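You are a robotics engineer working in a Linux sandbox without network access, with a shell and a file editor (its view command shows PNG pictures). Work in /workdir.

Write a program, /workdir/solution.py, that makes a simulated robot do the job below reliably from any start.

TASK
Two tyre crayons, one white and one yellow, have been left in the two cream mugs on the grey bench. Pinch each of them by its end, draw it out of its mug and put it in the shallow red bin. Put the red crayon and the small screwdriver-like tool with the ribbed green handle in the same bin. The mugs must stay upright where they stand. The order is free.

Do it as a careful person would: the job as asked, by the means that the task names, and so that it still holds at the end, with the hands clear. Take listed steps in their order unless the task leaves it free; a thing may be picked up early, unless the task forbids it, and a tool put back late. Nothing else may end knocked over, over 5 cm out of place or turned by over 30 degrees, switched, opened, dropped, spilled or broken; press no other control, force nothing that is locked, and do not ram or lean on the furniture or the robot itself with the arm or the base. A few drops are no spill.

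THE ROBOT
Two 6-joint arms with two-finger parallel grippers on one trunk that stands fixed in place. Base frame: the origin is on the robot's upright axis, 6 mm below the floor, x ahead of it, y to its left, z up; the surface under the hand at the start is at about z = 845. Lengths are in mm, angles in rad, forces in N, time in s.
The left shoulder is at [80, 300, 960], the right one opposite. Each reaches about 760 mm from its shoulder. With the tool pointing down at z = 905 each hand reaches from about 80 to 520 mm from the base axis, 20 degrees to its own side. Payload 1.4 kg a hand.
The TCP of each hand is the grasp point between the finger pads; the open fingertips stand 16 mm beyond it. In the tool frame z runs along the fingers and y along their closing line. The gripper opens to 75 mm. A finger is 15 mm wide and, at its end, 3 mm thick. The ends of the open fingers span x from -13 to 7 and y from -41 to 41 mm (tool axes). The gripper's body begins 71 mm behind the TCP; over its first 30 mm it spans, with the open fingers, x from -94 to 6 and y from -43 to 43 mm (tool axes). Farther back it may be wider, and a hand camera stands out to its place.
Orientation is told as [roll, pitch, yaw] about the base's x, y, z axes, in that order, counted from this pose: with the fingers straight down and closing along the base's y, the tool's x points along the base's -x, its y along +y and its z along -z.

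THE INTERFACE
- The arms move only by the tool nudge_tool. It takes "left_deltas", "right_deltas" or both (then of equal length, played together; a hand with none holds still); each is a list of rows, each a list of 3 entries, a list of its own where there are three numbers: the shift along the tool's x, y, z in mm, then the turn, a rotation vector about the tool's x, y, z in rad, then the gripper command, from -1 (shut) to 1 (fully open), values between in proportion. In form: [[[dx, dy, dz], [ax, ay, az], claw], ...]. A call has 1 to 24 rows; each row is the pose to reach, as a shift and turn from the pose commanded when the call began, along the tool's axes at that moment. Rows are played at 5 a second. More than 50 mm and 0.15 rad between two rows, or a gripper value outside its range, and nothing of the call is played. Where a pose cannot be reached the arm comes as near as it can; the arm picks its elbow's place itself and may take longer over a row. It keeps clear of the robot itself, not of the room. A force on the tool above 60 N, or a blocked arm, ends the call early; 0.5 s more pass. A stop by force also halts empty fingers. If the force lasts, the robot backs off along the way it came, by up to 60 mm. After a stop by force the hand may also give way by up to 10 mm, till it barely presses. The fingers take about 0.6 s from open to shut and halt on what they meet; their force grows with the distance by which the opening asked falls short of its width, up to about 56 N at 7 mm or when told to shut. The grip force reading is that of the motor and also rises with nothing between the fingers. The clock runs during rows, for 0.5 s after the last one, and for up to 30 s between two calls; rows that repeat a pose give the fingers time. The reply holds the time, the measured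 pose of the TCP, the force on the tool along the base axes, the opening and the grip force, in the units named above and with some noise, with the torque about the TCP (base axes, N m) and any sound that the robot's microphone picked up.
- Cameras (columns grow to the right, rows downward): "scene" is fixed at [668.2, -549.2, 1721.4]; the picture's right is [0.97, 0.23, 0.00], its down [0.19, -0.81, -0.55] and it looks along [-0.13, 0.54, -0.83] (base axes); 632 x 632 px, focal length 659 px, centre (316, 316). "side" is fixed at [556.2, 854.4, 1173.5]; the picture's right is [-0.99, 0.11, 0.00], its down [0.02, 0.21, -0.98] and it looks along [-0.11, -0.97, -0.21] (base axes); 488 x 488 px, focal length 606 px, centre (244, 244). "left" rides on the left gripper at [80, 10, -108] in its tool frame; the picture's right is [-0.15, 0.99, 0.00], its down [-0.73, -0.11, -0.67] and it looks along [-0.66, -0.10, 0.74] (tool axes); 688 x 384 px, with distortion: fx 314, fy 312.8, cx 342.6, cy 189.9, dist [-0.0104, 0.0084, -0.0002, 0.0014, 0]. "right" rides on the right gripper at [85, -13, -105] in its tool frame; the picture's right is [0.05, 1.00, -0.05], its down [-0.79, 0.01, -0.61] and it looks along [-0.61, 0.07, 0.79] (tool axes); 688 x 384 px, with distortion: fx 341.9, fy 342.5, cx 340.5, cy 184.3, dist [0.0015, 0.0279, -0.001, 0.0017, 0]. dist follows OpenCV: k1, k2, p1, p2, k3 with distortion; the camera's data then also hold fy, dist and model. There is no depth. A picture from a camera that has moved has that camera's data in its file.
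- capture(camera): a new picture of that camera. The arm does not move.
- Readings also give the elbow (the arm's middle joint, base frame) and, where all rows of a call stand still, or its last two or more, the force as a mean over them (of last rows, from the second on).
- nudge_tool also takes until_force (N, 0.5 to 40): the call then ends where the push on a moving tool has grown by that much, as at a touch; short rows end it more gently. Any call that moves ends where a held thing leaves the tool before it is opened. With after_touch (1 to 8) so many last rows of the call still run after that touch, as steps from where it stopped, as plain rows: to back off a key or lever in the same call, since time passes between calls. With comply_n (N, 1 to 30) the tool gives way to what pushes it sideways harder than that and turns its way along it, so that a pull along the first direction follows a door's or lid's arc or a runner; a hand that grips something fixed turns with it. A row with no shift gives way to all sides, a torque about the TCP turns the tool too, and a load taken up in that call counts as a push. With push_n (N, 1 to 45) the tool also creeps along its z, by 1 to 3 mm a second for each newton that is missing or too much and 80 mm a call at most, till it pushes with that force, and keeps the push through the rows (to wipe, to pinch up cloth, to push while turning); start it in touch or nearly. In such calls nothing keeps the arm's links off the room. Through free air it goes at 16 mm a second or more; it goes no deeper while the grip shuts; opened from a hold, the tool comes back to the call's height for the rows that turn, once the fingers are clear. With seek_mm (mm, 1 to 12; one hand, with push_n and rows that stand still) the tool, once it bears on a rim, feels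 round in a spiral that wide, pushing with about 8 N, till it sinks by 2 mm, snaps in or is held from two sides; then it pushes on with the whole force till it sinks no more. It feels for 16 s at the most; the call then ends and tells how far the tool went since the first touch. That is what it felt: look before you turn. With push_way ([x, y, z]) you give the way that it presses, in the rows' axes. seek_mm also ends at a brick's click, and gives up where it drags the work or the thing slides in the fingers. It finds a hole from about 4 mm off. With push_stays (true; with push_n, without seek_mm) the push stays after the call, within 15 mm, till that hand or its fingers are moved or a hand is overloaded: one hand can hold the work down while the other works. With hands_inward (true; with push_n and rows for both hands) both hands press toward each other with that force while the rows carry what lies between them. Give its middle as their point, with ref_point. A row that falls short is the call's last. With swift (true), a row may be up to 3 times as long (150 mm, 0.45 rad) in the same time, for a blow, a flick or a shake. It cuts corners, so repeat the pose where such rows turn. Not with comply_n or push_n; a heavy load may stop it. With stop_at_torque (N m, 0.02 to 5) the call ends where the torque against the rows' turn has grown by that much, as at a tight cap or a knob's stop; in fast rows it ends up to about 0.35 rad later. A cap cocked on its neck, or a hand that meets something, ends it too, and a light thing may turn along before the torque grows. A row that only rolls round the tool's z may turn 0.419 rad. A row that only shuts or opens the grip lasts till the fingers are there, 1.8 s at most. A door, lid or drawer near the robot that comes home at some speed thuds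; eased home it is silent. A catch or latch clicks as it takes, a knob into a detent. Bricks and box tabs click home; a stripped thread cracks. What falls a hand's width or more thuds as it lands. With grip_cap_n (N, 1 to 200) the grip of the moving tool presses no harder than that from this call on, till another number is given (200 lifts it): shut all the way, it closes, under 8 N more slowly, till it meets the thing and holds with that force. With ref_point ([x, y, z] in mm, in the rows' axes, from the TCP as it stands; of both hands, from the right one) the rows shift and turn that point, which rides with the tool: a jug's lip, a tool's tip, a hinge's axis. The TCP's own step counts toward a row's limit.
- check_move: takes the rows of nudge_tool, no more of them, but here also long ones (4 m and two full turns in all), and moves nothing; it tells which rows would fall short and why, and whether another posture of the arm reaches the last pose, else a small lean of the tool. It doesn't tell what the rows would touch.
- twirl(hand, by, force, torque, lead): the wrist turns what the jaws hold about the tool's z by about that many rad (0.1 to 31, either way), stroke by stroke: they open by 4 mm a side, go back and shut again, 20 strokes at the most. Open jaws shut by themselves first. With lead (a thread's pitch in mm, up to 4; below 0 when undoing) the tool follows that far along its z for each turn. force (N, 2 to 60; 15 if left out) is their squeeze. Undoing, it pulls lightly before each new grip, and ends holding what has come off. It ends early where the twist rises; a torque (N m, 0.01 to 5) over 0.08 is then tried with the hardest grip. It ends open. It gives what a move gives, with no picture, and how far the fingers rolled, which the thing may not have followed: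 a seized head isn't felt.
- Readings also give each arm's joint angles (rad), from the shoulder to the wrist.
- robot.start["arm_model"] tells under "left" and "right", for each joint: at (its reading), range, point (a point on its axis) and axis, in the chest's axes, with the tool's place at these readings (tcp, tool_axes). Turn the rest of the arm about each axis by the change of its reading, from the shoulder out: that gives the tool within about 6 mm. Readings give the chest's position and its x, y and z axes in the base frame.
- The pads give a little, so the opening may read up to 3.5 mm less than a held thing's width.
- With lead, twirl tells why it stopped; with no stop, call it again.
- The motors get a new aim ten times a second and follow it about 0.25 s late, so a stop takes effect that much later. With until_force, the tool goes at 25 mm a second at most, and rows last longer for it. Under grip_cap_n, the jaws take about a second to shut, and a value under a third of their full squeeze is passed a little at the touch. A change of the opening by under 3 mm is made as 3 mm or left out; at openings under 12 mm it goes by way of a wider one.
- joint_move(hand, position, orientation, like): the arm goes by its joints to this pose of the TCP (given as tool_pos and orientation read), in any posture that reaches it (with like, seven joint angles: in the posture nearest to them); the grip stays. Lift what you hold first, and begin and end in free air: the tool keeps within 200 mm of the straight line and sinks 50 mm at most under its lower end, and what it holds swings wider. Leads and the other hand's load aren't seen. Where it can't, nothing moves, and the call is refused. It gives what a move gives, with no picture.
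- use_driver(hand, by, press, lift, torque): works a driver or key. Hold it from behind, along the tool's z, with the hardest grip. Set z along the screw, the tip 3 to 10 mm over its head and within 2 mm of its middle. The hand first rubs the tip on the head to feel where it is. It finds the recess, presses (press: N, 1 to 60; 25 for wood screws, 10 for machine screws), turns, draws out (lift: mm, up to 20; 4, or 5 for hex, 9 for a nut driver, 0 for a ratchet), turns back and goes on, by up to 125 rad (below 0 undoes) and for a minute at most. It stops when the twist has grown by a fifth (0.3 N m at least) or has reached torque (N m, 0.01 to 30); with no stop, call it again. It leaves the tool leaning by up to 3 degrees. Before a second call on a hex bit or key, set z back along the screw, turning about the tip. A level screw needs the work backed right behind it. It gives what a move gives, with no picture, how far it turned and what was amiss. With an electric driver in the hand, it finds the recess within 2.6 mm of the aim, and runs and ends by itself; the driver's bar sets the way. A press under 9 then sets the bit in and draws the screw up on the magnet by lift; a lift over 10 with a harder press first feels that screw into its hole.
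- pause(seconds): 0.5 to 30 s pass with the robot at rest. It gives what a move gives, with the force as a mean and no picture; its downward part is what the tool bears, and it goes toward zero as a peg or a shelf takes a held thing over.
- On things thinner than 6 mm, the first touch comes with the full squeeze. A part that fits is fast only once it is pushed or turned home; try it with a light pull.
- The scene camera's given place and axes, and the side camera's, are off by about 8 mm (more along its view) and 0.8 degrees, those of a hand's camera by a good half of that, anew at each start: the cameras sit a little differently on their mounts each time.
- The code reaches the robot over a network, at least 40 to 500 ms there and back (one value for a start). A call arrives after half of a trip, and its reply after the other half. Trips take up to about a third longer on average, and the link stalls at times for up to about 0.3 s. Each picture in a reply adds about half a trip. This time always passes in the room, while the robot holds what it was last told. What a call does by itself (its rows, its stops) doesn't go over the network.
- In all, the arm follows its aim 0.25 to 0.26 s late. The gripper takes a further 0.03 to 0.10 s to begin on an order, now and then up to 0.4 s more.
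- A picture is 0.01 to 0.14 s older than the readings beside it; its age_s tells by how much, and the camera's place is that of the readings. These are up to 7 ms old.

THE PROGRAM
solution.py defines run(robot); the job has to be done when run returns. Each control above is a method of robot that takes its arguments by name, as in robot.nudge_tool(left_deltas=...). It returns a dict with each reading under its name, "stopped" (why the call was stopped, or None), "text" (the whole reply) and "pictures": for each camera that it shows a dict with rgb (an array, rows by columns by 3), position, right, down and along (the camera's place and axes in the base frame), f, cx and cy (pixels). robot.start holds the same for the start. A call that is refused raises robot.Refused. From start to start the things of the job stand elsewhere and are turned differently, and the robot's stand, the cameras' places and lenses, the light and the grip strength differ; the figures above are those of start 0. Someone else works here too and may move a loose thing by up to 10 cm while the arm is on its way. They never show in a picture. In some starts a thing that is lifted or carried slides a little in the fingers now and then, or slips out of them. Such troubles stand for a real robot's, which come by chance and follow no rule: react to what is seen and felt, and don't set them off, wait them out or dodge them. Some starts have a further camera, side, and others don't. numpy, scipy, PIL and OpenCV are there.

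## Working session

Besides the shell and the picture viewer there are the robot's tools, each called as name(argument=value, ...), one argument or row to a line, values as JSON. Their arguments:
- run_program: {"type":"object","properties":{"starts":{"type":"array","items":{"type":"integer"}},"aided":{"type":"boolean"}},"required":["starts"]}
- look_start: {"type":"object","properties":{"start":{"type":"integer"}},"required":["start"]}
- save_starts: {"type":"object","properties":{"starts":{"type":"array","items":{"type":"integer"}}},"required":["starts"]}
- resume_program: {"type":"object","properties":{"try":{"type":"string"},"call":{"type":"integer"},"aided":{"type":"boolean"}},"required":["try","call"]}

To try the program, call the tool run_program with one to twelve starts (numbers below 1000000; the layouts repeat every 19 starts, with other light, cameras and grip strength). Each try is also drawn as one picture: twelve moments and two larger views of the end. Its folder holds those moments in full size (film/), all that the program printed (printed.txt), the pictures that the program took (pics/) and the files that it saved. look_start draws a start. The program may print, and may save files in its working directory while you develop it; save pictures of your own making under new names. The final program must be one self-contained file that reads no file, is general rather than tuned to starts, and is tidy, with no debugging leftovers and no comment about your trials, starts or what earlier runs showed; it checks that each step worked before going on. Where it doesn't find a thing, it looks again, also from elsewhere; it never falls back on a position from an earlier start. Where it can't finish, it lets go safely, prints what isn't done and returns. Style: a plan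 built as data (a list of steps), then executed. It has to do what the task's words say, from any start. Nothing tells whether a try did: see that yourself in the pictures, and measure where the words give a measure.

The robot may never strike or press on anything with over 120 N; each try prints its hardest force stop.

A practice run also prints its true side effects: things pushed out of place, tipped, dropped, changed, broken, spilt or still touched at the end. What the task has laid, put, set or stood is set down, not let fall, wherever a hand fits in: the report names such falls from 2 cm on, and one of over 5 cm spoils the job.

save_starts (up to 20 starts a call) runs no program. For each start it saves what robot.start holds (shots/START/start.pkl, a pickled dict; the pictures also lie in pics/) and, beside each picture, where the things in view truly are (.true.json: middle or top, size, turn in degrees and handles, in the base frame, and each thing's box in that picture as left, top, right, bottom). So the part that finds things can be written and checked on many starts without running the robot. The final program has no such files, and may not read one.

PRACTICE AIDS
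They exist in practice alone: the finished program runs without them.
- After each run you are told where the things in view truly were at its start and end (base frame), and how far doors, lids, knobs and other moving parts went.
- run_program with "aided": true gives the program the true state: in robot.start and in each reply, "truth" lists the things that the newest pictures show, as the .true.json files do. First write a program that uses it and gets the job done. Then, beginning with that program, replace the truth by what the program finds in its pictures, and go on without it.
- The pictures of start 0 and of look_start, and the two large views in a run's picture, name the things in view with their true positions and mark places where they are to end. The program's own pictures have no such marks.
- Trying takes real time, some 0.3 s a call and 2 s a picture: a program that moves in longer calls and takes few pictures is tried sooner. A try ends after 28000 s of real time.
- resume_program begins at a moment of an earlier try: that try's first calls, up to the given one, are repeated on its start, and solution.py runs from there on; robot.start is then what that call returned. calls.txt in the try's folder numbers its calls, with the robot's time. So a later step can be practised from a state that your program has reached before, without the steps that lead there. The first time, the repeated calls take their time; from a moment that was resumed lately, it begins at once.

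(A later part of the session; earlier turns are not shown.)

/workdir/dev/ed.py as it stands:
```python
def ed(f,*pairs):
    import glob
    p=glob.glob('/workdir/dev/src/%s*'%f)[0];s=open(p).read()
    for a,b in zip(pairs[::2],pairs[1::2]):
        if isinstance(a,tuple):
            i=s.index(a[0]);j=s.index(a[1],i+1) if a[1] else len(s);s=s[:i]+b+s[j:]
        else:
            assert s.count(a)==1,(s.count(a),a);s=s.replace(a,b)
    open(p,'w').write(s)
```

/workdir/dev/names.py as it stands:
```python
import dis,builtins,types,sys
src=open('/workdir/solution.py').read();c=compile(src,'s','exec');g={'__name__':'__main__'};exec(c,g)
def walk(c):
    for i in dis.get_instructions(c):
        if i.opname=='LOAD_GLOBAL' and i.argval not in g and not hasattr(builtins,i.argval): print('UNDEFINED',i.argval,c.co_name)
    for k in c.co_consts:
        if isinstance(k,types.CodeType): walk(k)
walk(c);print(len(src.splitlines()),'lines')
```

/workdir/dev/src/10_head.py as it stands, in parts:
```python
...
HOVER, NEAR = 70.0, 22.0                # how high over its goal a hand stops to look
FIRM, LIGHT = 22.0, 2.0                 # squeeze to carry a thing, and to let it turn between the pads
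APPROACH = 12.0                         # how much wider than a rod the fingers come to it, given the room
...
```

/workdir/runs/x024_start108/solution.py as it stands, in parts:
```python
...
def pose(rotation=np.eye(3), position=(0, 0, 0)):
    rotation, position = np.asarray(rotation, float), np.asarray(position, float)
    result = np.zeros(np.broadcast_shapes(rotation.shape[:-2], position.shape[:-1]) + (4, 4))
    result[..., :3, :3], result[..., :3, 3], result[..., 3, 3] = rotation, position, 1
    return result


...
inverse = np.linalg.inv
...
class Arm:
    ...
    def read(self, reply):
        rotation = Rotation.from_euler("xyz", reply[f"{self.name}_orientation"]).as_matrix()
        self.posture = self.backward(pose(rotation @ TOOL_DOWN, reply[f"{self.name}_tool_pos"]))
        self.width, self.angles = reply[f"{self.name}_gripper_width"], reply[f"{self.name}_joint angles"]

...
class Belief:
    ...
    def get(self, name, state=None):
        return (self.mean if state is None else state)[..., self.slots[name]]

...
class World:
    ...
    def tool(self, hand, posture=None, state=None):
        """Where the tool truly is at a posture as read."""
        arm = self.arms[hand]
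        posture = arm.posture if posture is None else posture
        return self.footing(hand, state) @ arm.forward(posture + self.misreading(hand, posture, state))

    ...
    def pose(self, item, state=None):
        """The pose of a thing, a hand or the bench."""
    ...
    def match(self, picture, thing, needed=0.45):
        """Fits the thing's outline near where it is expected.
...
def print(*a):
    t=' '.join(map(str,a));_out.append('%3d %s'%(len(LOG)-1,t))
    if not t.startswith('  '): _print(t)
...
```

```bash
cd /workdir && sed -i 's/^FIRM, LIGHT = 22.0, 2.0 /FIRM, LIGHT = 22.0, 3.0 /' dev/src/10_head.py && cat dev/src/20_shapes.py dev/src/30_pictures.py
```

```text
# ------------------------------------------------------------------------------- shapes
# A shape has convex parts, given by their corners, from which its outline in a picture
# is drawn, and a distance function for what it hides and what would touch it.

def rings(profile, axis, sides):
    """Corners of a turned body, from (radius, place along the axis) pairs."""
    spokes = turn(axis, np.arange(sides) * 2 * np.pi / sides) @ Y
    return np.concatenate([radius * spokes + place * axis for radius, place in profile])


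def box_distance(points, corners):
    beyond = np.maximum(corners.min(0) - points, points - corners.max(0))
    x, y, z = np.moveaxis(beyond, -1, 0)
    return norm(np.maximum(beyond, 0)) + np.minimum(np.maximum(np.maximum(x, y), z), 0)


def corner_distance(beside, over):
    """The distance from a block, for points so far beside it and over it."""
    return np.hypot(np.maximum(beside, 0), np.maximum(over, 0)) + np.minimum(np.maximum(beside, over), 0)


class Mug:
    """Stands on its origin, with the handle toward x."""
    height, floor, lip, wall = 95.0, 7.0, 38.2, 2.0     # lip: middle radius; wall: half of it
    rest, middle, size_spread = 0.0, 48 * Z, 0.01
    parts = [rings([(35.6, 0), (38.1, 3), (40.2, 93), (39.6, 94.4), (38.2, 95)], Z, 48)]
    mouth = rings([(lip, height - wall)], Z, 48)
    handle = np.array([[x, 0.0, z] for x, z in ((48, 79), (54, 81), (59, 80), (63, 77), (69, 67),
                                                (72, 55), (69, 42), (63, 31), (54, 21))])

    def distance(self, points):
        x, y, z = np.moveaxis(points, -1, 0)
        radius, level = np.hypot(x, y), np.clip(z, 0, self.height - self.wall)
        side = np.hypot(radius - self.lip + 0.022 * (self.height - level), z - level) - self.wall
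        return np.minimum(side, self.handle_distance(points))

    def handle_distance(self, points):
        x, y, z = np.moveaxis(points, -1, 0)
        return np.maximum(np.hypot(np.hypot(x - 41, z - 51) - 32, y) - 7, self.lip - x)

    def clearances(self, points):
        """Distances from the wall for what has to keep inside it, and for what has to keep outside."""
        inside, over = self.lip - norm(points[..., :2]), points[..., 2] - self.height + self.wall
        within, without = (corner_distance(side * (inside + 0.022 * over), over) - self.wall for side in (1, -1))
        return [within, np.minimum(without, self.handle_distance(points))]

    def hides(self, points, eye):
        """Whether its wall stands between the points and an eye above them."""
        ray = eye - points
        a, b = (ray[..., :2]**2).sum(-1), (ray * points)[..., :2].sum(-1)
        square = b**2 - a * ((points[..., :2]**2).sum(-1) - (self.lip - 1)**2)
        first, second = ((-b + sign * np.sqrt(np.abs(square))) / a for sign in (-1, 1))
        crossing = np.where(first > 0, first, second)
        return (square > 0) & (crossing > 0) & (points[..., 2] + crossing * ray[..., 2] < self.height + 1)


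class Bin:
    """Stands on its origin, long along x, with the low wall toward -y."""
    length, width, height, low, wall, floor = 76.5, 52.5, 46.5, 24.0, 2.5, 3.0
    rest, middle, size_spread, mouth = 0.0, 20 * Z, 0.04, None
    parts = [grid([-length, length], [-width, width], [0, floor]),
             grid([-length, length], [width - wall, width], [0, height]),
             grid([-length, length], [-width, wall - width], [0, low]),
             grid([-length, wall - length], [-width, width], [0, height]),
             grid([length - wall, length], [-width, width], [0, height])]

    def distance(self, points):
        return np.min([box_distance(points, part) for part in self.parts[1:]], 0)

    def room(self, points):
        """How far inside the walls the points are, seen from above."""
        return (np.array([self.length, self.width]) - self.wall - np.abs(points[..., :2])).min(-1)

    def clearances(self, points):
        """Distances from the walls for what has to keep inside them, and for what has to keep outside."""
        room, z = self.room(points), points[..., 2]
        high_room = self.room(np.maximum(points, [-np.inf, 0, 0]))
        return [np.minimum(corner_distance(room, z - self.low), corner_distance(high_room, z - self.height)),
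                corner_distance(-room - self.wall, z - self.height)]

    def hides(self, points, eye):
        """Whether a wall stands between points in the bin and an eye above them."""
        ray = (eye - points) / (eye - points)[..., 2:]
        low, high = (points + lack(points[..., 2:], top) * ray for top in (self.low, self.height))
        high[..., 1] = np.maximum(high[..., 1], 0)
        return np.minimum(self.room(low), self.room(high)) < 1


class Rod:
    """A turned thing with its blunt end at the origin and its point toward x."""
    size_spread, mouth = 0.01, None

    def __init__(self, *profiles):
        self.parts = [rings(profile, X, 16) for profile in profiles]
        self.radii, self.places = np.concatenate(profiles).T
        self.rest, self.body = profiles[0][1]           # radius and length of the thick part
        self.length, self.middle = self.places[-1], self.body / 2 * X

    def radius(self, place):
        return np.interp(place, self.places, self.radii)

    def distance(self, points):
        side = norm(points[..., 1:]) - self.radius(points[..., 0])
        end = np.abs(points[..., 0] - self.length / 2) - self.length / 2
        return np.where(end > 0, np.hypot(end, np.maximum(side, 0)), side)

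    def beads(self, count=13):
        """Centres and radii of balls that fill it."""
        places = np.linspace(self.rest / 2, self.length - 2, count)
        return places[:, None] * X, self.radius(places)


class Fingers:
    """Two wedges on the gripper's body, the given width apart, in the tool frame."""
    places = np.array([-62.0, -50.0, -46.0, -10.0, 0.0, 16.0])      # along the tool's z
    outer = np.array([24.0, 24.0, 22.3, 7.4, 5.7, 2.8])             # y beyond the pad
    inner = np.array([3.4, 3.4, 3.1, 0.75, 0.1, 0.1])
    slant = np.array([-92.0, -92.0, -61.3, -28.1, -19.0, -4.5])     # x of the slanting edge
    edge, mouth = 6.5, None                                         # x of the straight edge

    def __init__(self, width):
        self.width = width
        self.parts = [self.corners(self.places[i:i + 2]) * [1, side, 1]
                      for side in (1, -1) for i in range(len(self.places) - 1)]
        self.parts.append(grid([-94, 12], [-56, 56], [-90, -63]))

    def corners(self, z):
        """The corners of the +y finger's cross-sections at the places z."""
        outer, inner, slant = (np.interp(z, self.places, v) for v in (self.outer, self.inner, self.slant))
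        return np.concatenate([np.stack(np.broadcast_arrays(x, self.width / 2 + y, z), -1)
                               for x in (self.edge, slant) for y in (outer, inner)])


MUG, BIN = Mug(), Bin()
CRAYON = Rod([(8.1, 0), (8.1, 99), (2.0, 115)])
DRIVER = Rod([(10.7, 0), (10.7, 68)], [(1.7, 68.1), (1.7, 120)])


# ----------------------------------------------------------------------------- pictures
# A tone is brightness, red less green and green less blue, in logarithms and counted from
# the grey of the bench.  A colour gives for each of these where it fades in and out.

ANY = (-9, -8, 8, 9)
VIVID = ("red", "green", "yellow")
COLOURS = {
    "red": (ANY, (0.4, 0.65, 8, 9), (-9, -8, 0.45, 0.7)),
    "green": (ANY, (-9, -8, -0.25, -0.1), (-0.1, 0.1, 8, 9)),
    "yellow": (ANY, (-0.3, -0.1, 0.35, 0.5), (0.3, 0.6, 8, 9)),
    "brass": (ANY, (-0.1, 0.0, 0.35, 0.5), (0.1, 0.3, 8, 9)),
    "cream": ((-0.4, 0.15, 8, 9), (-0.25, -0.12, 0.15, 0.35), (-0.2, -0.02, 0.3, 0.45)),
    "chalk": ((0.2, 0.45, 8, 9), (-0.25, -0.12, 0.2, 0.45), (-0.35, -0.2, 0.15, 0.35)),
    "white": ((-0.7, -0.2, 8, 9), (-0.25, -0.12, 0.2, 0.45), (-0.35, -0.2, 0.15, 0.35)),
    "black": ((-9, -8, 0.0, 1.2), (-0.5, -0.25, 0.25, 0.6), (-0.6, -0.3, 0.3, 0.6)),
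    "grey": ((-0.55, -0.45, 8, 9), (-0.3, -0.2, 0.1, 0.25), (-0.4, -0.3, 0.1, 0.2)),
}


def likeness(tones, colours):
    """From 0 to 1, how much the tones look like one of the colours."""
    return np.max([np.prod([np.interp(tones[..., i], fades, [0, 1, 1, 0])
                            for i, fades in enumerate(COLOURS[colour])], 0)
                   for colour in colours.split()], 0)


def sample(image, pixels):
    values = in_batches(lambda rows: cv2.remap(image, rows, None, cv2.INTER_LINEAR, None, cv2.BORDER_REPLICATE),
                        pixels.reshape(-1, pixels.shape[-2], 2).astype(np.float32), 30000)
    return values.reshape(pixels.shape[:-1] + image.shape[2:])


class Picture:
    """An undistorted picture, with the readings of the arm that carries its camera."""

    def __init__(self, camera, data, arm):
        self.camera = camera
        self.focal = np.array([data["f"], data.get("fy", data["f"])])
        self.centre = np.array([data["cx"], data["cy"]])
        self.size = np.array(data["rgb"].shape[1::-1])
        lens = np.block([[np.diag(self.focal), self.centre[:, None]], [Z]])
        source, _ = cv2.initUndistortRectifyMap(lens, np.array(data.get("dist", [0.0] * 5)), None,
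                                                lens, tuple(self.size), cv2.CV_32FC2)
        self.rgb = cv2.GaussianBlur(sample(data["rgb"].astype(np.float32), source), (0, 0), 0.7)
        red, green, blue = np.moveaxis(np.log(self.rgb + 8), -1, 0)
        self.tones = np.dstack([(red + green + blue) / 3, red - green, green - blue])
        axes = Rotation.from_matrix(np.transpose([data["right"], data["down"], data["along"]]))
        self.mount = self.nominal = pose(axes.as_matrix(), data["position"])
        inside = ((source > 0) & (source < self.size - 1)).all(-1)
        self.valid = self.unhidden = ndimage.binary_erosion(inside, iterations=4).astype(np.uint8)
        if arm:
            self.posture, self.fingers = arm.posture, Fingers(arm.width)
            self.mount = inverse(arm.forward(arm.posture)) @ self.nominal

    def project(self, points):
        """The pixels of points in the camera's frame."""
        return points[..., :2] / np.maximum(points[..., 2:], 5) * self.focal + self.centre

    def bench_tone(self, level):
        """The tone of the bench at that level, from those of its places that show the least colour."""
        bench = grid(np.arange(350, 700, 10), np.arange(-350, 350, 10), [level])
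        pixels = self.project(apply(inverse(self.nominal), bench))
        tones = sample(self.tones, pixels)[sample(self.valid, pixels) > 0]
        tints = tones[:, 1:] - np.median(self.tones[self.rgb.max(-1) < 245], 0)[1:]
        plain = tones[np.argsort(norm(tints))[:len(tones) // 5 + 1]]
        return np.append(np.median(tones[:, 0]), np.median(plain[:, 1:], 0))

    def silhouette(self, shape, placing, margin=0):
        mask = np.zeros_like(self.valid)
        for part in shape.parts:
            corners = np.round(8 * self.project(apply(placing, part))).astype(np.int32)
            cv2.fillConvexPoly(mask, cv2.convexHull(corners), 1, shift=3)
        return cv2.dilate(mask, np.ones((2 * margin + 1,) * 2, np.uint8))

    def border(self, corners, placing):
        """Points round a convex part as the camera sees it, and their outward directions."""
        seen = apply(placing, corners)
        pixels = self.project(seen)
        loop = cv2.convexHull(pixels.astype(np.float32), returnPoints=False)[:, 0]
        loop = np.append(loop, loop[0])
        sides = np.diff(pixels[loop], axis=0)
        way = np.concatenate([[0], np.cumsum(np.minimum(norm(sides), 400) + 1e-6)])
        stops = np.arange(0.5, way[-1], np.clip(way[-1] / 60, 3, 8))
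        points = np.stack([np.interp(stops, way, axis) for axis in corners[loop].T], -1)
        return points, unit(sides[np.searchsorted(way, stops) - 1, ::-1] * [1, -1])

    def outline(self, shape, placing):
        """The same for a whole shape, with the near lip of its mouth if that is seen from above."""
        borders = [self.border(part, placing) for part in shape.parts]
        points, outward = (np.concatenate(values) for values in zip(*borders))
        own = self.silhouette(shape, placing)
        outer = sample(own, self.project(apply(placing, points)) + 2.5 * outward) == 0
        points, outward = points[outer], outward[outer]
        eye = inverse(placing)[:3, 3]
        if shape.mouth is not None and unit(eye - shape.height * Z)[2] > 0.12:
            lip, away = self.border(shape.mouth, placing)
            across = away @ placing[:2, :3]
            near = (across * unit(lip * [1, 1, 0])).sum(-1) > 0
            near &= unit(lip[:, :2]) @ unit(eye[:2]) > 0.45
            points = np.vstack([points, (lip - shape.wall * across)[near]])
            outward = np.vstack([outward, -away[near]])
        return points, outward

    def evidence(self, pixels, outward, colours, span=1.8):
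        """From 0 to 1, how much each place looks like the edge of a thing of that colour."""
        inner, outer = (sample(self.tones, pixels + side * outward) for side in (-span, span))
        contrast = norm(inner - outer)
        return likeness(inner, colours) * contrast**2 / (contrast**2 + 0.1**2)

    def contour(self, pixels, outward, colours, span=1.8):
        """The same where the thing's main colour also has to end at that edge."""
        beyond = sample(self.tones, pixels + 2.5 * span * outward)
        return self.evidence(pixels, outward, colours, span) * (1 - likeness(beyond, colours.split()[0]))

    def edges(self, pixels, outward, colours, reach):
        """The nearest such edges along the outward directions, and how sure each is."""
        steps = np.arange(-reach - 2, reach + 3.1, 0.5)
        lines = pixels[:, None] + steps[:, None] * outward[:, None]
        lines = lines + np.array([-1.5, 0, 1.5])[:, None, None, None] * outward[:, None, ::-1] * [1, -1]
        tones, rgb = sample(self.tones, lines).mean(0), sample(self.rgb, lines).mean(0)
        contrast, change = (norm(np.gradient(values, 0.5, axis=1)) for values in (tones, rgb))
        merit = (contrast >= ndimage.maximum_filter1d(contrast, 5, axis=1)) * ramp(contrast, 0.012, 0.06)
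        merit = merit * np.roll(likeness(tones, colours), 4, axis=1) * (np.abs(steps) <= reach)
        if colours.split()[0] in VIVID:
            merit = merit * (1 - np.roll(likeness(tones, colours.split()[0]), -6, axis=1))
        best = (merit * np.exp(-(steps / reach)**2)).argmax(1)
        weights = change**2 * (np.abs(steps - steps[best, None]) < 1.6) + 1e-9
        offsets = weights @ steps / weights.sum(1)
        return pixels + offsets[:, None] * outward, merit[np.arange(len(best)), best]
```

```bash
cd /workdir && cat dev/src/40_world.py
```

```text
# ------------------------------------------------------------------ what is where

@dataclass(eq=False)
class Thing:
    name: str
    shape: object
    colours: str
    carrier: object = None      # a hand's name, another thing, or None for the bench
    base: np.ndarray = None     # its pose on the carrier; None while it has not been found
    views: dict = field(default_factory=dict)   # the last pictures that showed it, with its pose in them
    pivot: float = 0.0          # the place along its x about which it may turn


class Belief:
    """A normal distribution over named groups of unknowns."""

    def __init__(self):
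        self.slots, self.mean, self.covariance = {}, np.zeros(0), np.zeros((0, 0))

    def reset(self, name, spreads):
        if name not in self.slots:
            self.slots[name] = len(self.mean) + np.arange(len(spreads))
            self.mean, self.covariance = (np.pad(v, (0, len(spreads))) for v in (self.mean, self.covariance))
        slot = self.slots[name]
        self.mean[slot] = self.covariance[slot] = self.covariance[:, slot] = 0
        self.loosen(name, spreads)

    def loosen(self, name, spreads):
        self.covariance[self.slots[name], self.slots[name]] += np.square(spreads) + 1e-10

    def get(self, name, state=None):
        return (self.mean if state is None else state)[..., self.slots[name]]

    def slopes(self, function, state):
        """The value of a function of the unknowns and its derivatives."""
        values = function(state + 1e-5 * np.eye(len(state) + 1, len(state), -1))
        return values[0], (values[1:] - values[0]).T / 1e-5

    def update(self, state, errors, slopes, weights):
        """The mean, covariance and surprise that follow from errors measured at the state."""
        prior = inverse(self.covariance)
        covariance = inverse(prior + slopes.T * weights @ slopes)
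        change = covariance @ (slopes.T * weights) @ (slopes @ (state - self.mean) - errors)
        return self.mean + change, (covariance + covariance.T) / 2, np.sqrt(change @ prior @ change)


class World:
    """The things' poses and the errors of arms and cameras, estimated together from pictures."""
    FREE = [12, 12, 0.2, 0.002, 0.002, 0.15]    # spread of a thing newly found on a level surface
    ARM_ERRORS = {"base": [12, 12, 12, 0.01, 0.01, 0], "joints": [0.015] * 3 + [0.05] * 3,
                  "play": [0.0012] * 3 + [0.003] * 3, "sag": [0.6] * 6, "mount": [4, 4, 7] + [0.007] * 3}

    def __init__(self, robot, arms):
        self.robot, self.arms = robot, arms
        self.bin = Thing("red bin", BIN, "red")
        self.mugs = [Thing(f"{side} mug", MUG, "cream") for side in HANDS]
        self.rods = {name: Thing(name, shape, colours) for name, shape, colours in (
            ("green tool", DRIVER, "green brass"), ("red crayon", CRAYON, "red"),
            ("yellow crayon", CRAYON, "yellow"), ("white crayon", CRAYON, "chalk white"))}
        self.things = [self.bin, *self.mugs, *self.rods.values()]
        self.level = min(arm.forward(arm.posture)[2, 3] for arm in arms.values()) - START_HEIGHT
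        self.greys, self.clutter = {}, None
        self.tried = []     # tool poses at which the present move has not worked out
        self.belief = Belief()
        self.belief.reset("bench", [10])
        self.belief.reset("girth", [0])
        self.belief.reset("scene", [8, 8, 14, 0.015, 0.015, 0.015])
        for hand, name in itertools.product(HANDS, self.ARM_ERRORS):
            self.belief.reset((hand, name), self.ARM_ERRORS[name])
        for thing in self.things:
            self.belief.reset(thing, np.zeros(6))
            self.belief.reset((thing, "size"), [thing.shape.size_spread])

    def known(self):
        return [thing for thing in self.things if thing.base is not None]

    def bench(self, state=None):
        return self.level + self.belief.get("bench", state)[..., 0]

    def misreading(self, hand, posture, state=None):
        joints, play, sag = (self.belief.get((hand, name), state) for name in ("joints", "play", "sag"))
        return joints + play + (1 + sag) * self.arms[hand].sag(posture)

    def footing(self, hand, state=None):
        base = self.arms[hand].base
        return shift(base) @ twist(self.belief.get((hand, "base"), state)) @ shift(-base)

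    def tool(self, hand, posture=None, state=None):
        """Where the tool truly is at a posture as read."""
        arm = self.arms[hand]
        posture = arm.posture if posture is None else posture
        return self.footing(hand, state) @ arm.forward(posture + self.misreading(hand, posture, state))

    def posture(self, hand, tool):
        """The posture as read at which the tool truly has that pose."""
        posture = self.arms[hand].backward(inverse(self.footing(hand)) @ tool)
        return posture - self.misreading(hand, posture)

    def camera(self, picture, state=None):
        if picture.camera not in HANDS:
            return picture.mount @ twist(self.belief.get("scene", state))
        error = twist(self.belief.get((picture.camera, "mount"), state))
        return self.tool(picture.camera, picture.posture, state) @ picture.mount @ error

    def pose(self, item, state=None):
        """The pose of a thing, a hand or the bench."""
        if item is None:
            return shift(np.multiply.outer(self.bench(state), Z))
        if item in HANDS:
            return self.tool(item, state=state)
        placed = self.pose(item.carrier, state) @ item.base
        if item not in self.things:
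            return placed
        return placed @ shift(item.pivot * X) @ twist(self.belief.get(item, state)) @ shift(-item.pivot * X)

    def scale(self, thing, state=None):
        """The thing's size; a six-sided crayon also looks thicker from one side than from another."""
        if thing not in self.things:
            return pose()
        girth = self.belief.get("girth", state) * (Y + Z) * (thing.shape is CRAYON)
        return pose((1 + self.belief.get((thing, "size"), state) + girth)[..., None] * np.eye(3))

    def solid(self, thing, state=None):
        """Carries the thing's shape to its true place and size."""
        return self.pose(thing, state) @ self.scale(thing, state)

    def middle(self, thing):
        return spot(self.pose(thing), thing.shape.middle)

    def put(self, thing, carrier, where, spreads, pivot=None):
        thing.base, thing.carrier, thing.views = inverse(self.pose(carrier)) @ where, carrier, {}
        thing.pivot = thing.shape.middle[0] if pivot is None else pivot
        self.belief.reset(thing, spreads)

    def forget(self, thing):
        thing.base, thing.carrier, thing.views = None, None, {}

    def correct(self, thing, change):
        """Moves the estimate of a thing in its own frame and keeps its pictures."""
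        views = {picture: placing @ change for picture, placing in thing.views.items()}
        self.put(thing, thing.carrier, self.pose(thing) @ change, np.multiply(self.FREE, 0.25))
        thing.views = views

    def distance(self, points, things):
        """How far the points are from the nearest of the things, up to 85 mm."""
        result = np.full(points.shape[:-1], 85.0)
        for thing in things:
            near = norm(points - self.middle(thing)) < 165
            distances = thing.shape.distance(apply(inverse(self.solid(thing)), points[near]))
            result[near] = np.minimum(result[near], distances)
        return result

    def visible(self, picture, thing, camera, solid):
        """The part of the thing's outline that nothing known hides, and its share of the whole."""
        placing = inverse(camera) @ solid
        points, outward = picture.outline(thing.shape, placing)
        seen = apply(placing, points)
        pixels = picture.project(seen)
        if not len(points):
            return points, pixels, outward, 0
        if thing in self.things:
            free = (sample(picture.unhidden, pixels) > 0) & (seen[:, 2] > 30)
        else:
            free = (sample(picture.valid, pixels) > 0) & (points[:, 2] > -28)
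        starts = apply(solid, points)
        rays, lengths = unit(camera[:3, 3] - starts), norm(camera[:3, 3] - starts)
        for other in self.known():
            offsets = spot(self.solid(other), other.shape.middle) - starts
            along = (offsets * rays).sum(-1)
            near = free & (norm(offsets - along[:, None] * rays) < 100) & (along > -100) & (along < lengths + 100)
            if other is not thing and near.any():
                steps = np.clip(along[near, None] + np.arange(-99, 100, 3), 4, lengths[near, None])
                trail = starts[near, None] + steps[..., None] * rays[near, None]
                free[near] = self.distance(trail, [other]).min(-1) > 0.6
        return points[free], pixels[free], outward[free], free.mean()

    def match(self, picture, thing, needed=0.45):
        """Fits the thing's outline near where it is expected.

        Gives the share of the outline that was found, or None where too little is in view.
        """
        self.belief.reset("girth", [0.06])
        belief, state = self.belief, self.belief.mean

        def view(state):
            return self.visible(picture, thing, self.camera(picture, state), self.solid(thing, state))

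        def project(states):
            placings = inverse(self.camera(picture, states)) @ self.solid(thing, states)
            return picture.project(apply(placings, points))

        points, pixels, outward, share = view(state)
        if len(points) < 10:
            return None
        _, slopes = belief.slopes(lambda states: project(states).mean(1), state)
        spread = slopes @ belief.covariance @ slopes.T + np.eye(2)
        limits = np.minimum(np.sqrt(np.diag(spread)) * 3.5, 90) // 1.5
        zoom = picture.focal[0] / norm(self.camera(picture)[:3, 3] - apply(self.solid(thing), points).mean(0))
        if limits.max() > max(20, 14 * zoom) and share < 0.6 and thing.carrier is None:
            return None
        shifts = 1.5 * grid(*(np.arange(-limit, limit + 1) for limit in limits))
        merit = in_batches(lambda some: picture.evidence(pixels + some, outward, thing.colours, 2.5).mean(1),
                           shifts[:, None])
        pixels = pixels + shifts[np.argmax(merit - 0.01 * (shifts @ inverse(spread) * shifts).sum(1))]
        for reach in (8, 6, 4, 3, 2)[0 if limits.max() > 8 else 2:]:
            edges, sureness = picture.edges(pixels, outward, thing.colours, reach)
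            misses = ((pixels - edges) * outward).sum(1) / 2
            for _ in range(3):
                errors, slopes = belief.slopes(lambda states: ((project(states) - edges) * outward).sum(-1), state)
                weights = sureness / ((reach / 3)**2 + misses**2) * min(1, 16 / len(points))
                better, covariance, surprise = belief.update(state, errors, slopes, weights)
                state, misses = better, errors + slopes @ (better - state)
            points, pixels, outward, _ = view(state)
            if len(points) < 8:
                return 0
        edges, sureness = picture.edges(pixels, outward, thing.colours, 2)
        support = np.mean((sureness > 0.2) & (norm(edges - pixels) < 1.5))
        self.last = (support, surprise, len(points))  #DEV
        if support < needed or surprise > 7:
            return 0
        belief.mean, belief.covariance = state, covariance
        belief.reset("girth", [0])
        return support

    def capture(self, camera):
        picture = Picture(camera, self.robot.capture(camera=camera)["pictures"][camera], self.arms.get(camera))
        if camera not in self.greys:
            self.greys[camera] = picture.bench_tone(self.bench())
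        picture.tones -= self.greys[camera]
        if camera in HANDS:
            picture.trust = self.match(picture, Thing("fingers", picture.fingers, "black", camera, pose()), 0.8)
            placing = inverse(self.camera(picture)) @ self.tool(camera)
            picture.unhidden = picture.valid & ~picture.silhouette(picture.fingers, placing, 4)
        return picture

    def fit(self, picture):
        """Fits all known things to the picture, doubting the arm's errors anew if they fit badly."""
        belief, hand = self.belief, picture.camera
        before, outcomes = (belief.mean, belief.covariance), []
        things = [thing for thing in self.known() if thing.carrier in (None, *self.mugs)]
        for doubt in (0.01, 0.3, 1) if hand in HANDS else (0,):
            belief.mean, belief.covariance = (values.copy() for values in before)
            if doubt:
                belief.reset((hand, "play"), self.ARM_ERRORS["play"])
                for name in ("base", "joints"):
                    belief.loosen((hand, name), np.multiply(doubt, self.ARM_ERRORS[name]))
            shares = {thing: self.match(picture, thing) for thing in things[::-1 if doubt == 1 else 1]}
            found = [thing for thing in shares if shares[thing]]
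            if not outcomes or len(found) > 1:
                merit = sum(shares[thing] for thing in found) - 0.4 * bool(outcomes)
                outcomes.append((merit, belief.mean, belief.covariance, shares))
            if sum(share - 0.7 for share in shares.values() if share is not None) >= 0:
                break
        _, belief.mean, belief.covariance, shares = max(outcomes, key=lambda outcome: outcome[0])
        picture.pose = self.camera(picture)
        picture.missing = [thing for thing in shares if shares[thing] == 0]
        picture.shares = shares  #DEV
        for thing in filter(shares.get, shares):
            self.note(picture, thing)

    def note(self, picture, thing):
        thing.views = dict(list(thing.views.items())[-7:])
        thing.views[picture] = inverse(self.camera(picture)) @ self.pose(thing)
```

```bash
cd /workdir && cat dev/src/45_find.py; cat dev/build.sh
```

```text
# ------------------------------------------------------------------------------ finding

def bare_parts(picture):
    """Where the picture shows bench or wall: large, even and without colour."""
    even = ndimage.gaussian_gradient_magnitude(picture.tones[..., 0], 1.5) < 0.022
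    parts, _ = ndimage.label(ndimage.binary_opening(even & (likeness(picture.tones, "grey") > 0.5), iterations=3))
    return (parts > 0) & (np.bincount(parts.ravel())[parts] > 3000)


def openness(picture, where):
    """The share of bare bench round a crayon that lies there; a white label has next to none."""
    around = apply(where, grid(np.linspace(0, CRAYON.length, 12), [-30, -22, 22, 30], [0]))
    pixels = picture.project(apply(inverse(picture.pose), around))
    return np.mean(sample(picture.unhidden & bare_parts(picture), pixels))


def hollowness(picture, where):
    """From 0 to 1, how much the top of a mug there looks open: darker than its lip, and cream."""
    inside, lip = (np.median(sample(picture.tones, picture.project(apply(inverse(picture.pose) @ where, ring))), 0)
                   for ring in (MUG.mouth * [0.5, 0.5, 1], MUG.mouth))
    return ramp(lip[0] - inside[0], -0.05, 0.1) * ramp(inside[2] + inside[1] / 2, 0.02, 0.08)


def candidates(world, picture, thing, within):
    """Places on the bench where the picture shows such a thing, as poses, best first."""
    shape, to_camera = thing.shape, inverse(picture.pose)
    others = [other for other in world.known() if thing not in (other, other.carrier)]
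    free = picture.unhidden.copy()
    for other in others:
        free &= ~picture.silhouette(other.shape, to_camera @ world.solid(other), 2)
    level = world.bench() + shape.rest + shape.middle[2]
    cells = grid(*(np.arange(*ends, 40) for ends in WORK_AREA), [level])
    shifts = grid(np.arange(-20, 21, 4), np.arange(-20, 21, 4), [0])
    pixels = picture.project(apply(to_camera, cells[:, None] + shifts))
    cover = (likeness(sample(picture.tones, pixels), thing.colours.split()[0]) * sample(free, pixels)).mean(1)
    cover *= unit(picture.pose[:3, 3] - cells)[:, 2] > 0.25     # a flatter view tells no distance
    if thing.base is not None:
        cover *= norm(cells - world.middle(thing)) < within
    order, results = np.argsort(-cover)[:None if shape is MUG else 80], []
    for cell in cells[order[cover[order] > (0.05 if shape.rest else 0.15)]]:
        span = max(1.8, 3 * picture.focal[0] / norm(spot(to_camera, cell)))
        for yaw in [0] if shape is MUG else np.radians(np.arange(0, 360, 7.5)):
            where = pose(turn(Z, yaw), cell) @ shift(-shape.middle)
            points, outward = picture.outline(shape, to_camera @ where)
            points, outward = (values[::len(values) // 50 + 1] for values in (points, outward))
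            pixels = picture.project(apply(to_camera, apply(where, points) + shifts[:, None]))
            merits = (picture.evidence if shape is MUG else picture.contour)(pixels, outward, thing.colours, span)
            merits = np.where(sample(free, pixels), merits, 0.25).mean(1)
            where = shift(shifts[merits.argmax()]) @ where
            results.append((merits.max() * (hollowness(picture, where) if shape is MUG else 1), where))
    distinct = []
    for merit, where in sorted(results, key=lambda result: -result[0]):
        if merit > 0.55 and all(norm(spot(where - kept, shape.middle)) > 60 for _, kept in distinct):
            distinct.append((merit, where))
    pale = "white" in thing.colours
    return [where for merit, where in distinct if not pale or merit * openness(picture, where) > 0.55][:3]


def discover(world, picture, thing, within=np.inf):
    """Searches a camera's newest picture for the thing on the bench, so far at most from where it was."""
    belief, was = world.belief, dict(vars(thing))
    for where in candidates(world, picture, thing, within):
        before = belief.mean.copy(), belief.covariance.copy()
        world.put(thing, None, where, world.FREE)
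        if world.match(picture, thing, 0.6 if thing.shape is DRIVER else 0.73):
            *_, share = world.visible(picture, thing, world.camera(picture), world.solid(thing))
            if share > 0.6:
                world.note(picture, thing)
                return True
        vars(thing).update(was)
        belief.mean, belief.covariance = before
    return False


def check_ends(world, thing):
    """Turns the bin or a lying rod end for end if its pictures speak for that."""
    flip = turn_about(thing.shape.middle, Z, np.pi)
    changes = [pose()] + [shift(step * X) @ flip for step in ((4, 10, 16) if thing.shape is CRAYON else (0,))]
    merits = np.zeros(len(changes))
    for (picture, placing), (index, change) in itertools.product(thing.views.items(), enumerate(changes)):
        camera = world.pose(thing) @ inverse(placing)
        _, pixels, outward, _ = world.visible(picture, thing, camera, world.solid(thing) @ change)
        if len(pixels):
            merits[index] += (picture.contour(pixels, outward, thing.colours) - 0.5).sum()
    if merits.argmax():
        world.correct(thing, changes[merits.argmax()])


def look(world, camera):
    """Takes a picture, fits what is known to it, and searches it for what seems to have moved."""
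    picture = world.capture(camera)
    world.fit(picture)
    for thing in picture.missing:
        if thing.carrier is None:
            discover(world, picture, thing, 140)
            if picture in thing.views: print(f"   rediscovered {thing.name} in {camera}", world.middle(thing).round())  #DEV
    for thing in world.known():
        if picture in thing.views and thing.shape is not MUG and thing.carrier is None:
            check_ends(world, thing)
    return picture


def tube_merits(holder, poses, centres, radii, colours, ends=False):
    """How well a tube fits the last pictures of its holder, for each pose in the holder's frame."""
    tangents = unit(np.gradient(centres, axis=0)) @ np.swapaxes(poses[:, :3, :3], 1, 2)
    centres, merits = apply(poses, centres), np.zeros(len(poses))
    for picture, placing in holder.views.items():
        eye = inverse(placing)[:3, 3]
        zoom = picture.focal[0] / norm(eye - centres[:, -1].mean(0))
        sideways = radii[:, None] * unit(np.cross(tangents, eye - centres))
        borders = [(centres + sideways, centres, 1), (centres - sideways, centres, 1)]
        if ends:
            borders.append(((centres + 2 * tangents)[:, -1:], centres[:, -1:], 4))
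        for points, inner, weight in borders:
            pixels = picture.project(apply(placing, points))
            outward = unit(pixels - picture.project(apply(placing, inner)))
            shown = sample(picture.unhidden, pixels) * ~holder.shape.hides(points, eye)
            evidence = picture.evidence(pixels, outward, colours, max(1.8, 1.5 * zoom))
            merits += weight * zoom * ((evidence - 0.35) * shown).sum(1)
    return merits


def find_handle(world, mug):
    turns = pose(turn(Z, np.radians(np.arange(0, 360, 3))))
    merits = tube_merits(mug, turns, MUG.handle, np.full(len(MUG.handle), 5.8), "cream")
    world.correct(mug, turns[merits.argmax()])


def standing_poses():
    """The ways in which a crayon can stand in a mug: upright, or leaning on its lip."""
    feet = grid(np.arange(-28, 29, 2), np.arange(-28, 29, 2), [MUG.floor])
    upright = pose(frame(Z, Y), feet[norm(feet[:, :2]) < 29])
    ways = grid(np.radians(np.arange(0, 360, 4)), np.arange(-28, 21, 4), np.arange(-18, 19, 6))
    heading, x, y = ways[norm(ways[:, 1:]) < 29].T
    feet = np.stack([x, y, MUG.floor + 2.4 - 0.075 * x], -1)
    reach = MUG.lip * X + (MUG.height - MUG.wall) * Z - feet
    clear = (CRAYON.radius(norm(reach)) + MUG.wall) / norm(reach)
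    axes = unit(unit(reach) + clear[:, None] * unit(np.cross(reach, Y)))
    leaning = pose(turn(Z, heading)) @ pose(frame(axes, unit(np.cross(Z, axes))), feet)
    return np.concatenate([upright, leaning])


def find_in_mug(mug, rod):
    """The best merit and pose for the crayon in the mug; a leaning one tends to lie across the middle."""
    poses, places = standing_poses(), np.array([50, 58, 66, 74, 80, 86, 91, 96, 101, 105, 109, 113])
    merits = tube_merits(mug, poses, places[:, None] * X, CRAYON.radius(places), rod.colours, True)
    merits -= 0.1 * np.cross(poses[:, :3, 3], unit(poses[:, :3, 0] * (X + Y)))[:, 2]**2
    return merits.max(), poses[merits.argmax()]


def lying_poses(shape):
    """The ways in which a rod can lie in the bin: on the floor, or with an end or both on other rods."""
    beads, radii = shape.beads(2)

    def fitting(ways):
        x, y, yaw, first, last = ways.T
        middles = np.stack([x, y, BIN.floor + shape.rest + (first + last) / 2], -1)
        poses = pose(turn(Z, yaw) @ turn(Y, (first - last) / 90), middles) @ shift(-shape.length / 2 * X)
        return poses[(BIN.room(apply(poses, beads)) - radii).min(1) > -3]

    yaws, heights = np.radians(np.arange(0, 360, 4)), [0, 16]
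    return in_batches(fitting, grid(np.arange(-36, 37, 6), np.arange(-42, 43, 2), yaws, heights, heights), 5000)


def find_in_bin(world, picture, rod):
    """Searches the picture for the rod in the bin; tells whether it is there.

    It shows as a band of its colour, lighter than the floor and with an edge on either side.
    """
    shape, placing, colours = rod.shape, world.bin.views[picture], rod.colours.replace("brass", "")
    eye, axis = inverse(placing)[:3, 3], np.linspace(2, shape.body - 4, 10)[:, None] * X
    span = max(1.8, 2 * picture.focal[0] / norm(eye))

    def tones_at(points):
        return sample(picture.tones, picture.project(apply(placing, points)))

    def judge(poses):
        centres, tips = apply(poses, axis), apply(poses, np.outer(shape.length - [4, 10], X))
        middle, tones = picture.project(apply(placing, centres)), tones_at(centres)
        signs = [likeness(tones, colours), ramp(tones[..., 0] - floor, 0.1, 0.3)]
        sideways = shape.rest * unit(np.cross(poses[:, None, :3, 0], eye - centres))
        for points in (centres + sideways, centres - sideways):
            pixels = picture.project(apply(placing, points))
            edge = picture.evidence(pixels, unit(pixels - middle), colours, span)
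            signs.append(np.where(BIN.hides(points, eye), 0.45, edge))
        shown = sample(picture.unhidden, middle) * ~BIN.hides(centres + shape.rest / 2 * Z, eye)
        return ((np.min(signs, 0) - 0.3) * shown).mean(1) + 0.04 * likeness(tones_at(tips), rod.colours).mean(1)

    places = lying_poses(shape)
    inside = tones_at(apply(places[::7], axis))
    floor = np.average(inside[..., 0], weights=likeness(inside, world.bin.colours) + 1e-9)
    merits = in_batches(judge, places, 5000)
    found = merits.max() > (0.38 if colours == world.bin.colours else 0.12)
    print("   in bin", rod.name, picture.camera, "merit %.2f" % merits.max(), spot(places[merits.argmax()], shape.middle).round())  #DEV
    if found:
        world.put(rod, world.bin, world.pose(world.bin) @ places[merits.argmax()], np.zeros(6))
    return found


def map_clutter(world, pictures):
    """A grid of distances to whatever else stands on the bench, carved out of the pictures."""
    ranges = [np.arange(*ends, CELL) for ends in (*WORK_AREA, (0, 360))]
    cells = grid(*ranges).reshape(*map(len, ranges), 3) + (world.bench() + CELL / 2) * Z
    empty, foreign = np.zeros((2,) + cells.shape[:3])
    for picture in pictures:
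        to_camera, shown, bare = inverse(world.camera(picture)), picture.unhidden.copy(), bare_parts(picture)
        for thing in world.known():
            shown &= ~picture.silhouette(thing.shape, to_camera @ world.solid(thing), 2)
        pixels = picture.project(apply(to_camera, cells))
        empty += sample(shown & bare, pixels)
        foreign += sample(shown & ~bare, pixels)
    filled = np.logical_and.accumulate((foreign > 1) & (empty == 0), axis=2) & (ranges[2] < 240)
    filled &= ndimage.binary_opening(filled[..., 3], iterations=2)[..., None]
    filled &= world.distance(cells[:, :, :1], world.known()) > 25
    nearest = min([world.middle(thing)[0] for thing in world.known()], default=0)
    filled &= cells[..., 0] > np.where(np.abs(cells[..., 1]) > 380, 340, nearest - 50)     # not the robot itself
    if not filled.any():
        return None
    outside, inside = (ndimage.distance_transform_edt(part) - 0.5 for part in (~filled, filled))
    return CELL * np.where(filled, -inside, outside)


cd /workdir
if [ "$1" = final ]; then cat dev/src/*.py | grep -v '#DEV$' > solution.py; else cat dev/src/*.py dev/rec.py > solution.py; fi
python3 dev/names.py
```

```bash
cd /workdir && sh dev/build.sh final && wc -l solution.py && awk 'length>120{print FILENAME": "FNR": "length}' solution.py; grep -n "print(\|open(\|truth\|DEV\|trial\b\|start [0-9]" solution.py; python3 - <<'EOF'
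import ast,re,collections
s=open('/workdir/solution.py').read();t=ast.parse(s)
words=collections.Counter(re.findall(r'[A-Za-z_]\w*',s))
for n in ast.walk(t):
    if isinstance(n,(ast.FunctionDef,ast.ClassDef)) and words[n.name]<2 and not n.name.startswith('__'): print('unused def',n.name)
    if isinstance(n,ast.Name) and isinstance(n.ctx,ast.Store) and words[n.id]<2: print('unused name',n.id,n.lineno)
    if isinstance(n,ast.Attribute) and isinstance(n.ctx,ast.Store) and words[n.attr]<2: print('unused attr',n.attr,n.lineno)
for f in ast.walk(t):
    if isinstance(f,ast.FunctionDef):
        loads={n.id for n in ast.walk(f) if isinstance(n,ast.Name) and isinstance(n.ctx,ast.Load)}
        st={n.id for n in ast.walk(f) if isinstance(n,ast.Name) and isinstance(n.ctx,ast.Store)}|{a.arg for a in f.args.args}
        u=st-loads-{'_','self'}
        if u: print(f.name,f.lineno,u)
EOF
```

```text
1690 lines
1690 solution.py
1670:            print(f"{step.action.__name__}: {mishap}")
1690:            print(f"Not done: the {rod.name} is not in the bin.")
lay 1575 {'share', 'arm'}
check_hold 1580 {'share'}
```

```bash
cd /workdir/dev && python3 - <<'EOF'
from ed import ed
ed('70','''    hand = rod.carrier
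    arm, in_hand = world.arms[hand], inverse(world.tool(hand)) @ world.pose(rod)

    def check_hold''','''    hand = rod.carrier
    in_hand = inverse(world.tool(hand)) @ world.pose(rod)

    def check_hold''',
'''        share = world.match(picture, rod)
        print("   held", share, world.belief.get(rod), arm.width)  #DEV
''','''        world.match(picture, rod)
        print("   held", world.belief.get(rod), world.arms[hand].width)  #DEV
''')
EOF
cd .. && sh dev/build.sh final && python3 -c "import ast;ast.parse(open('solution.py').read())" && cp solution.py dev/final_a.py
```

```text
1690 lines
```

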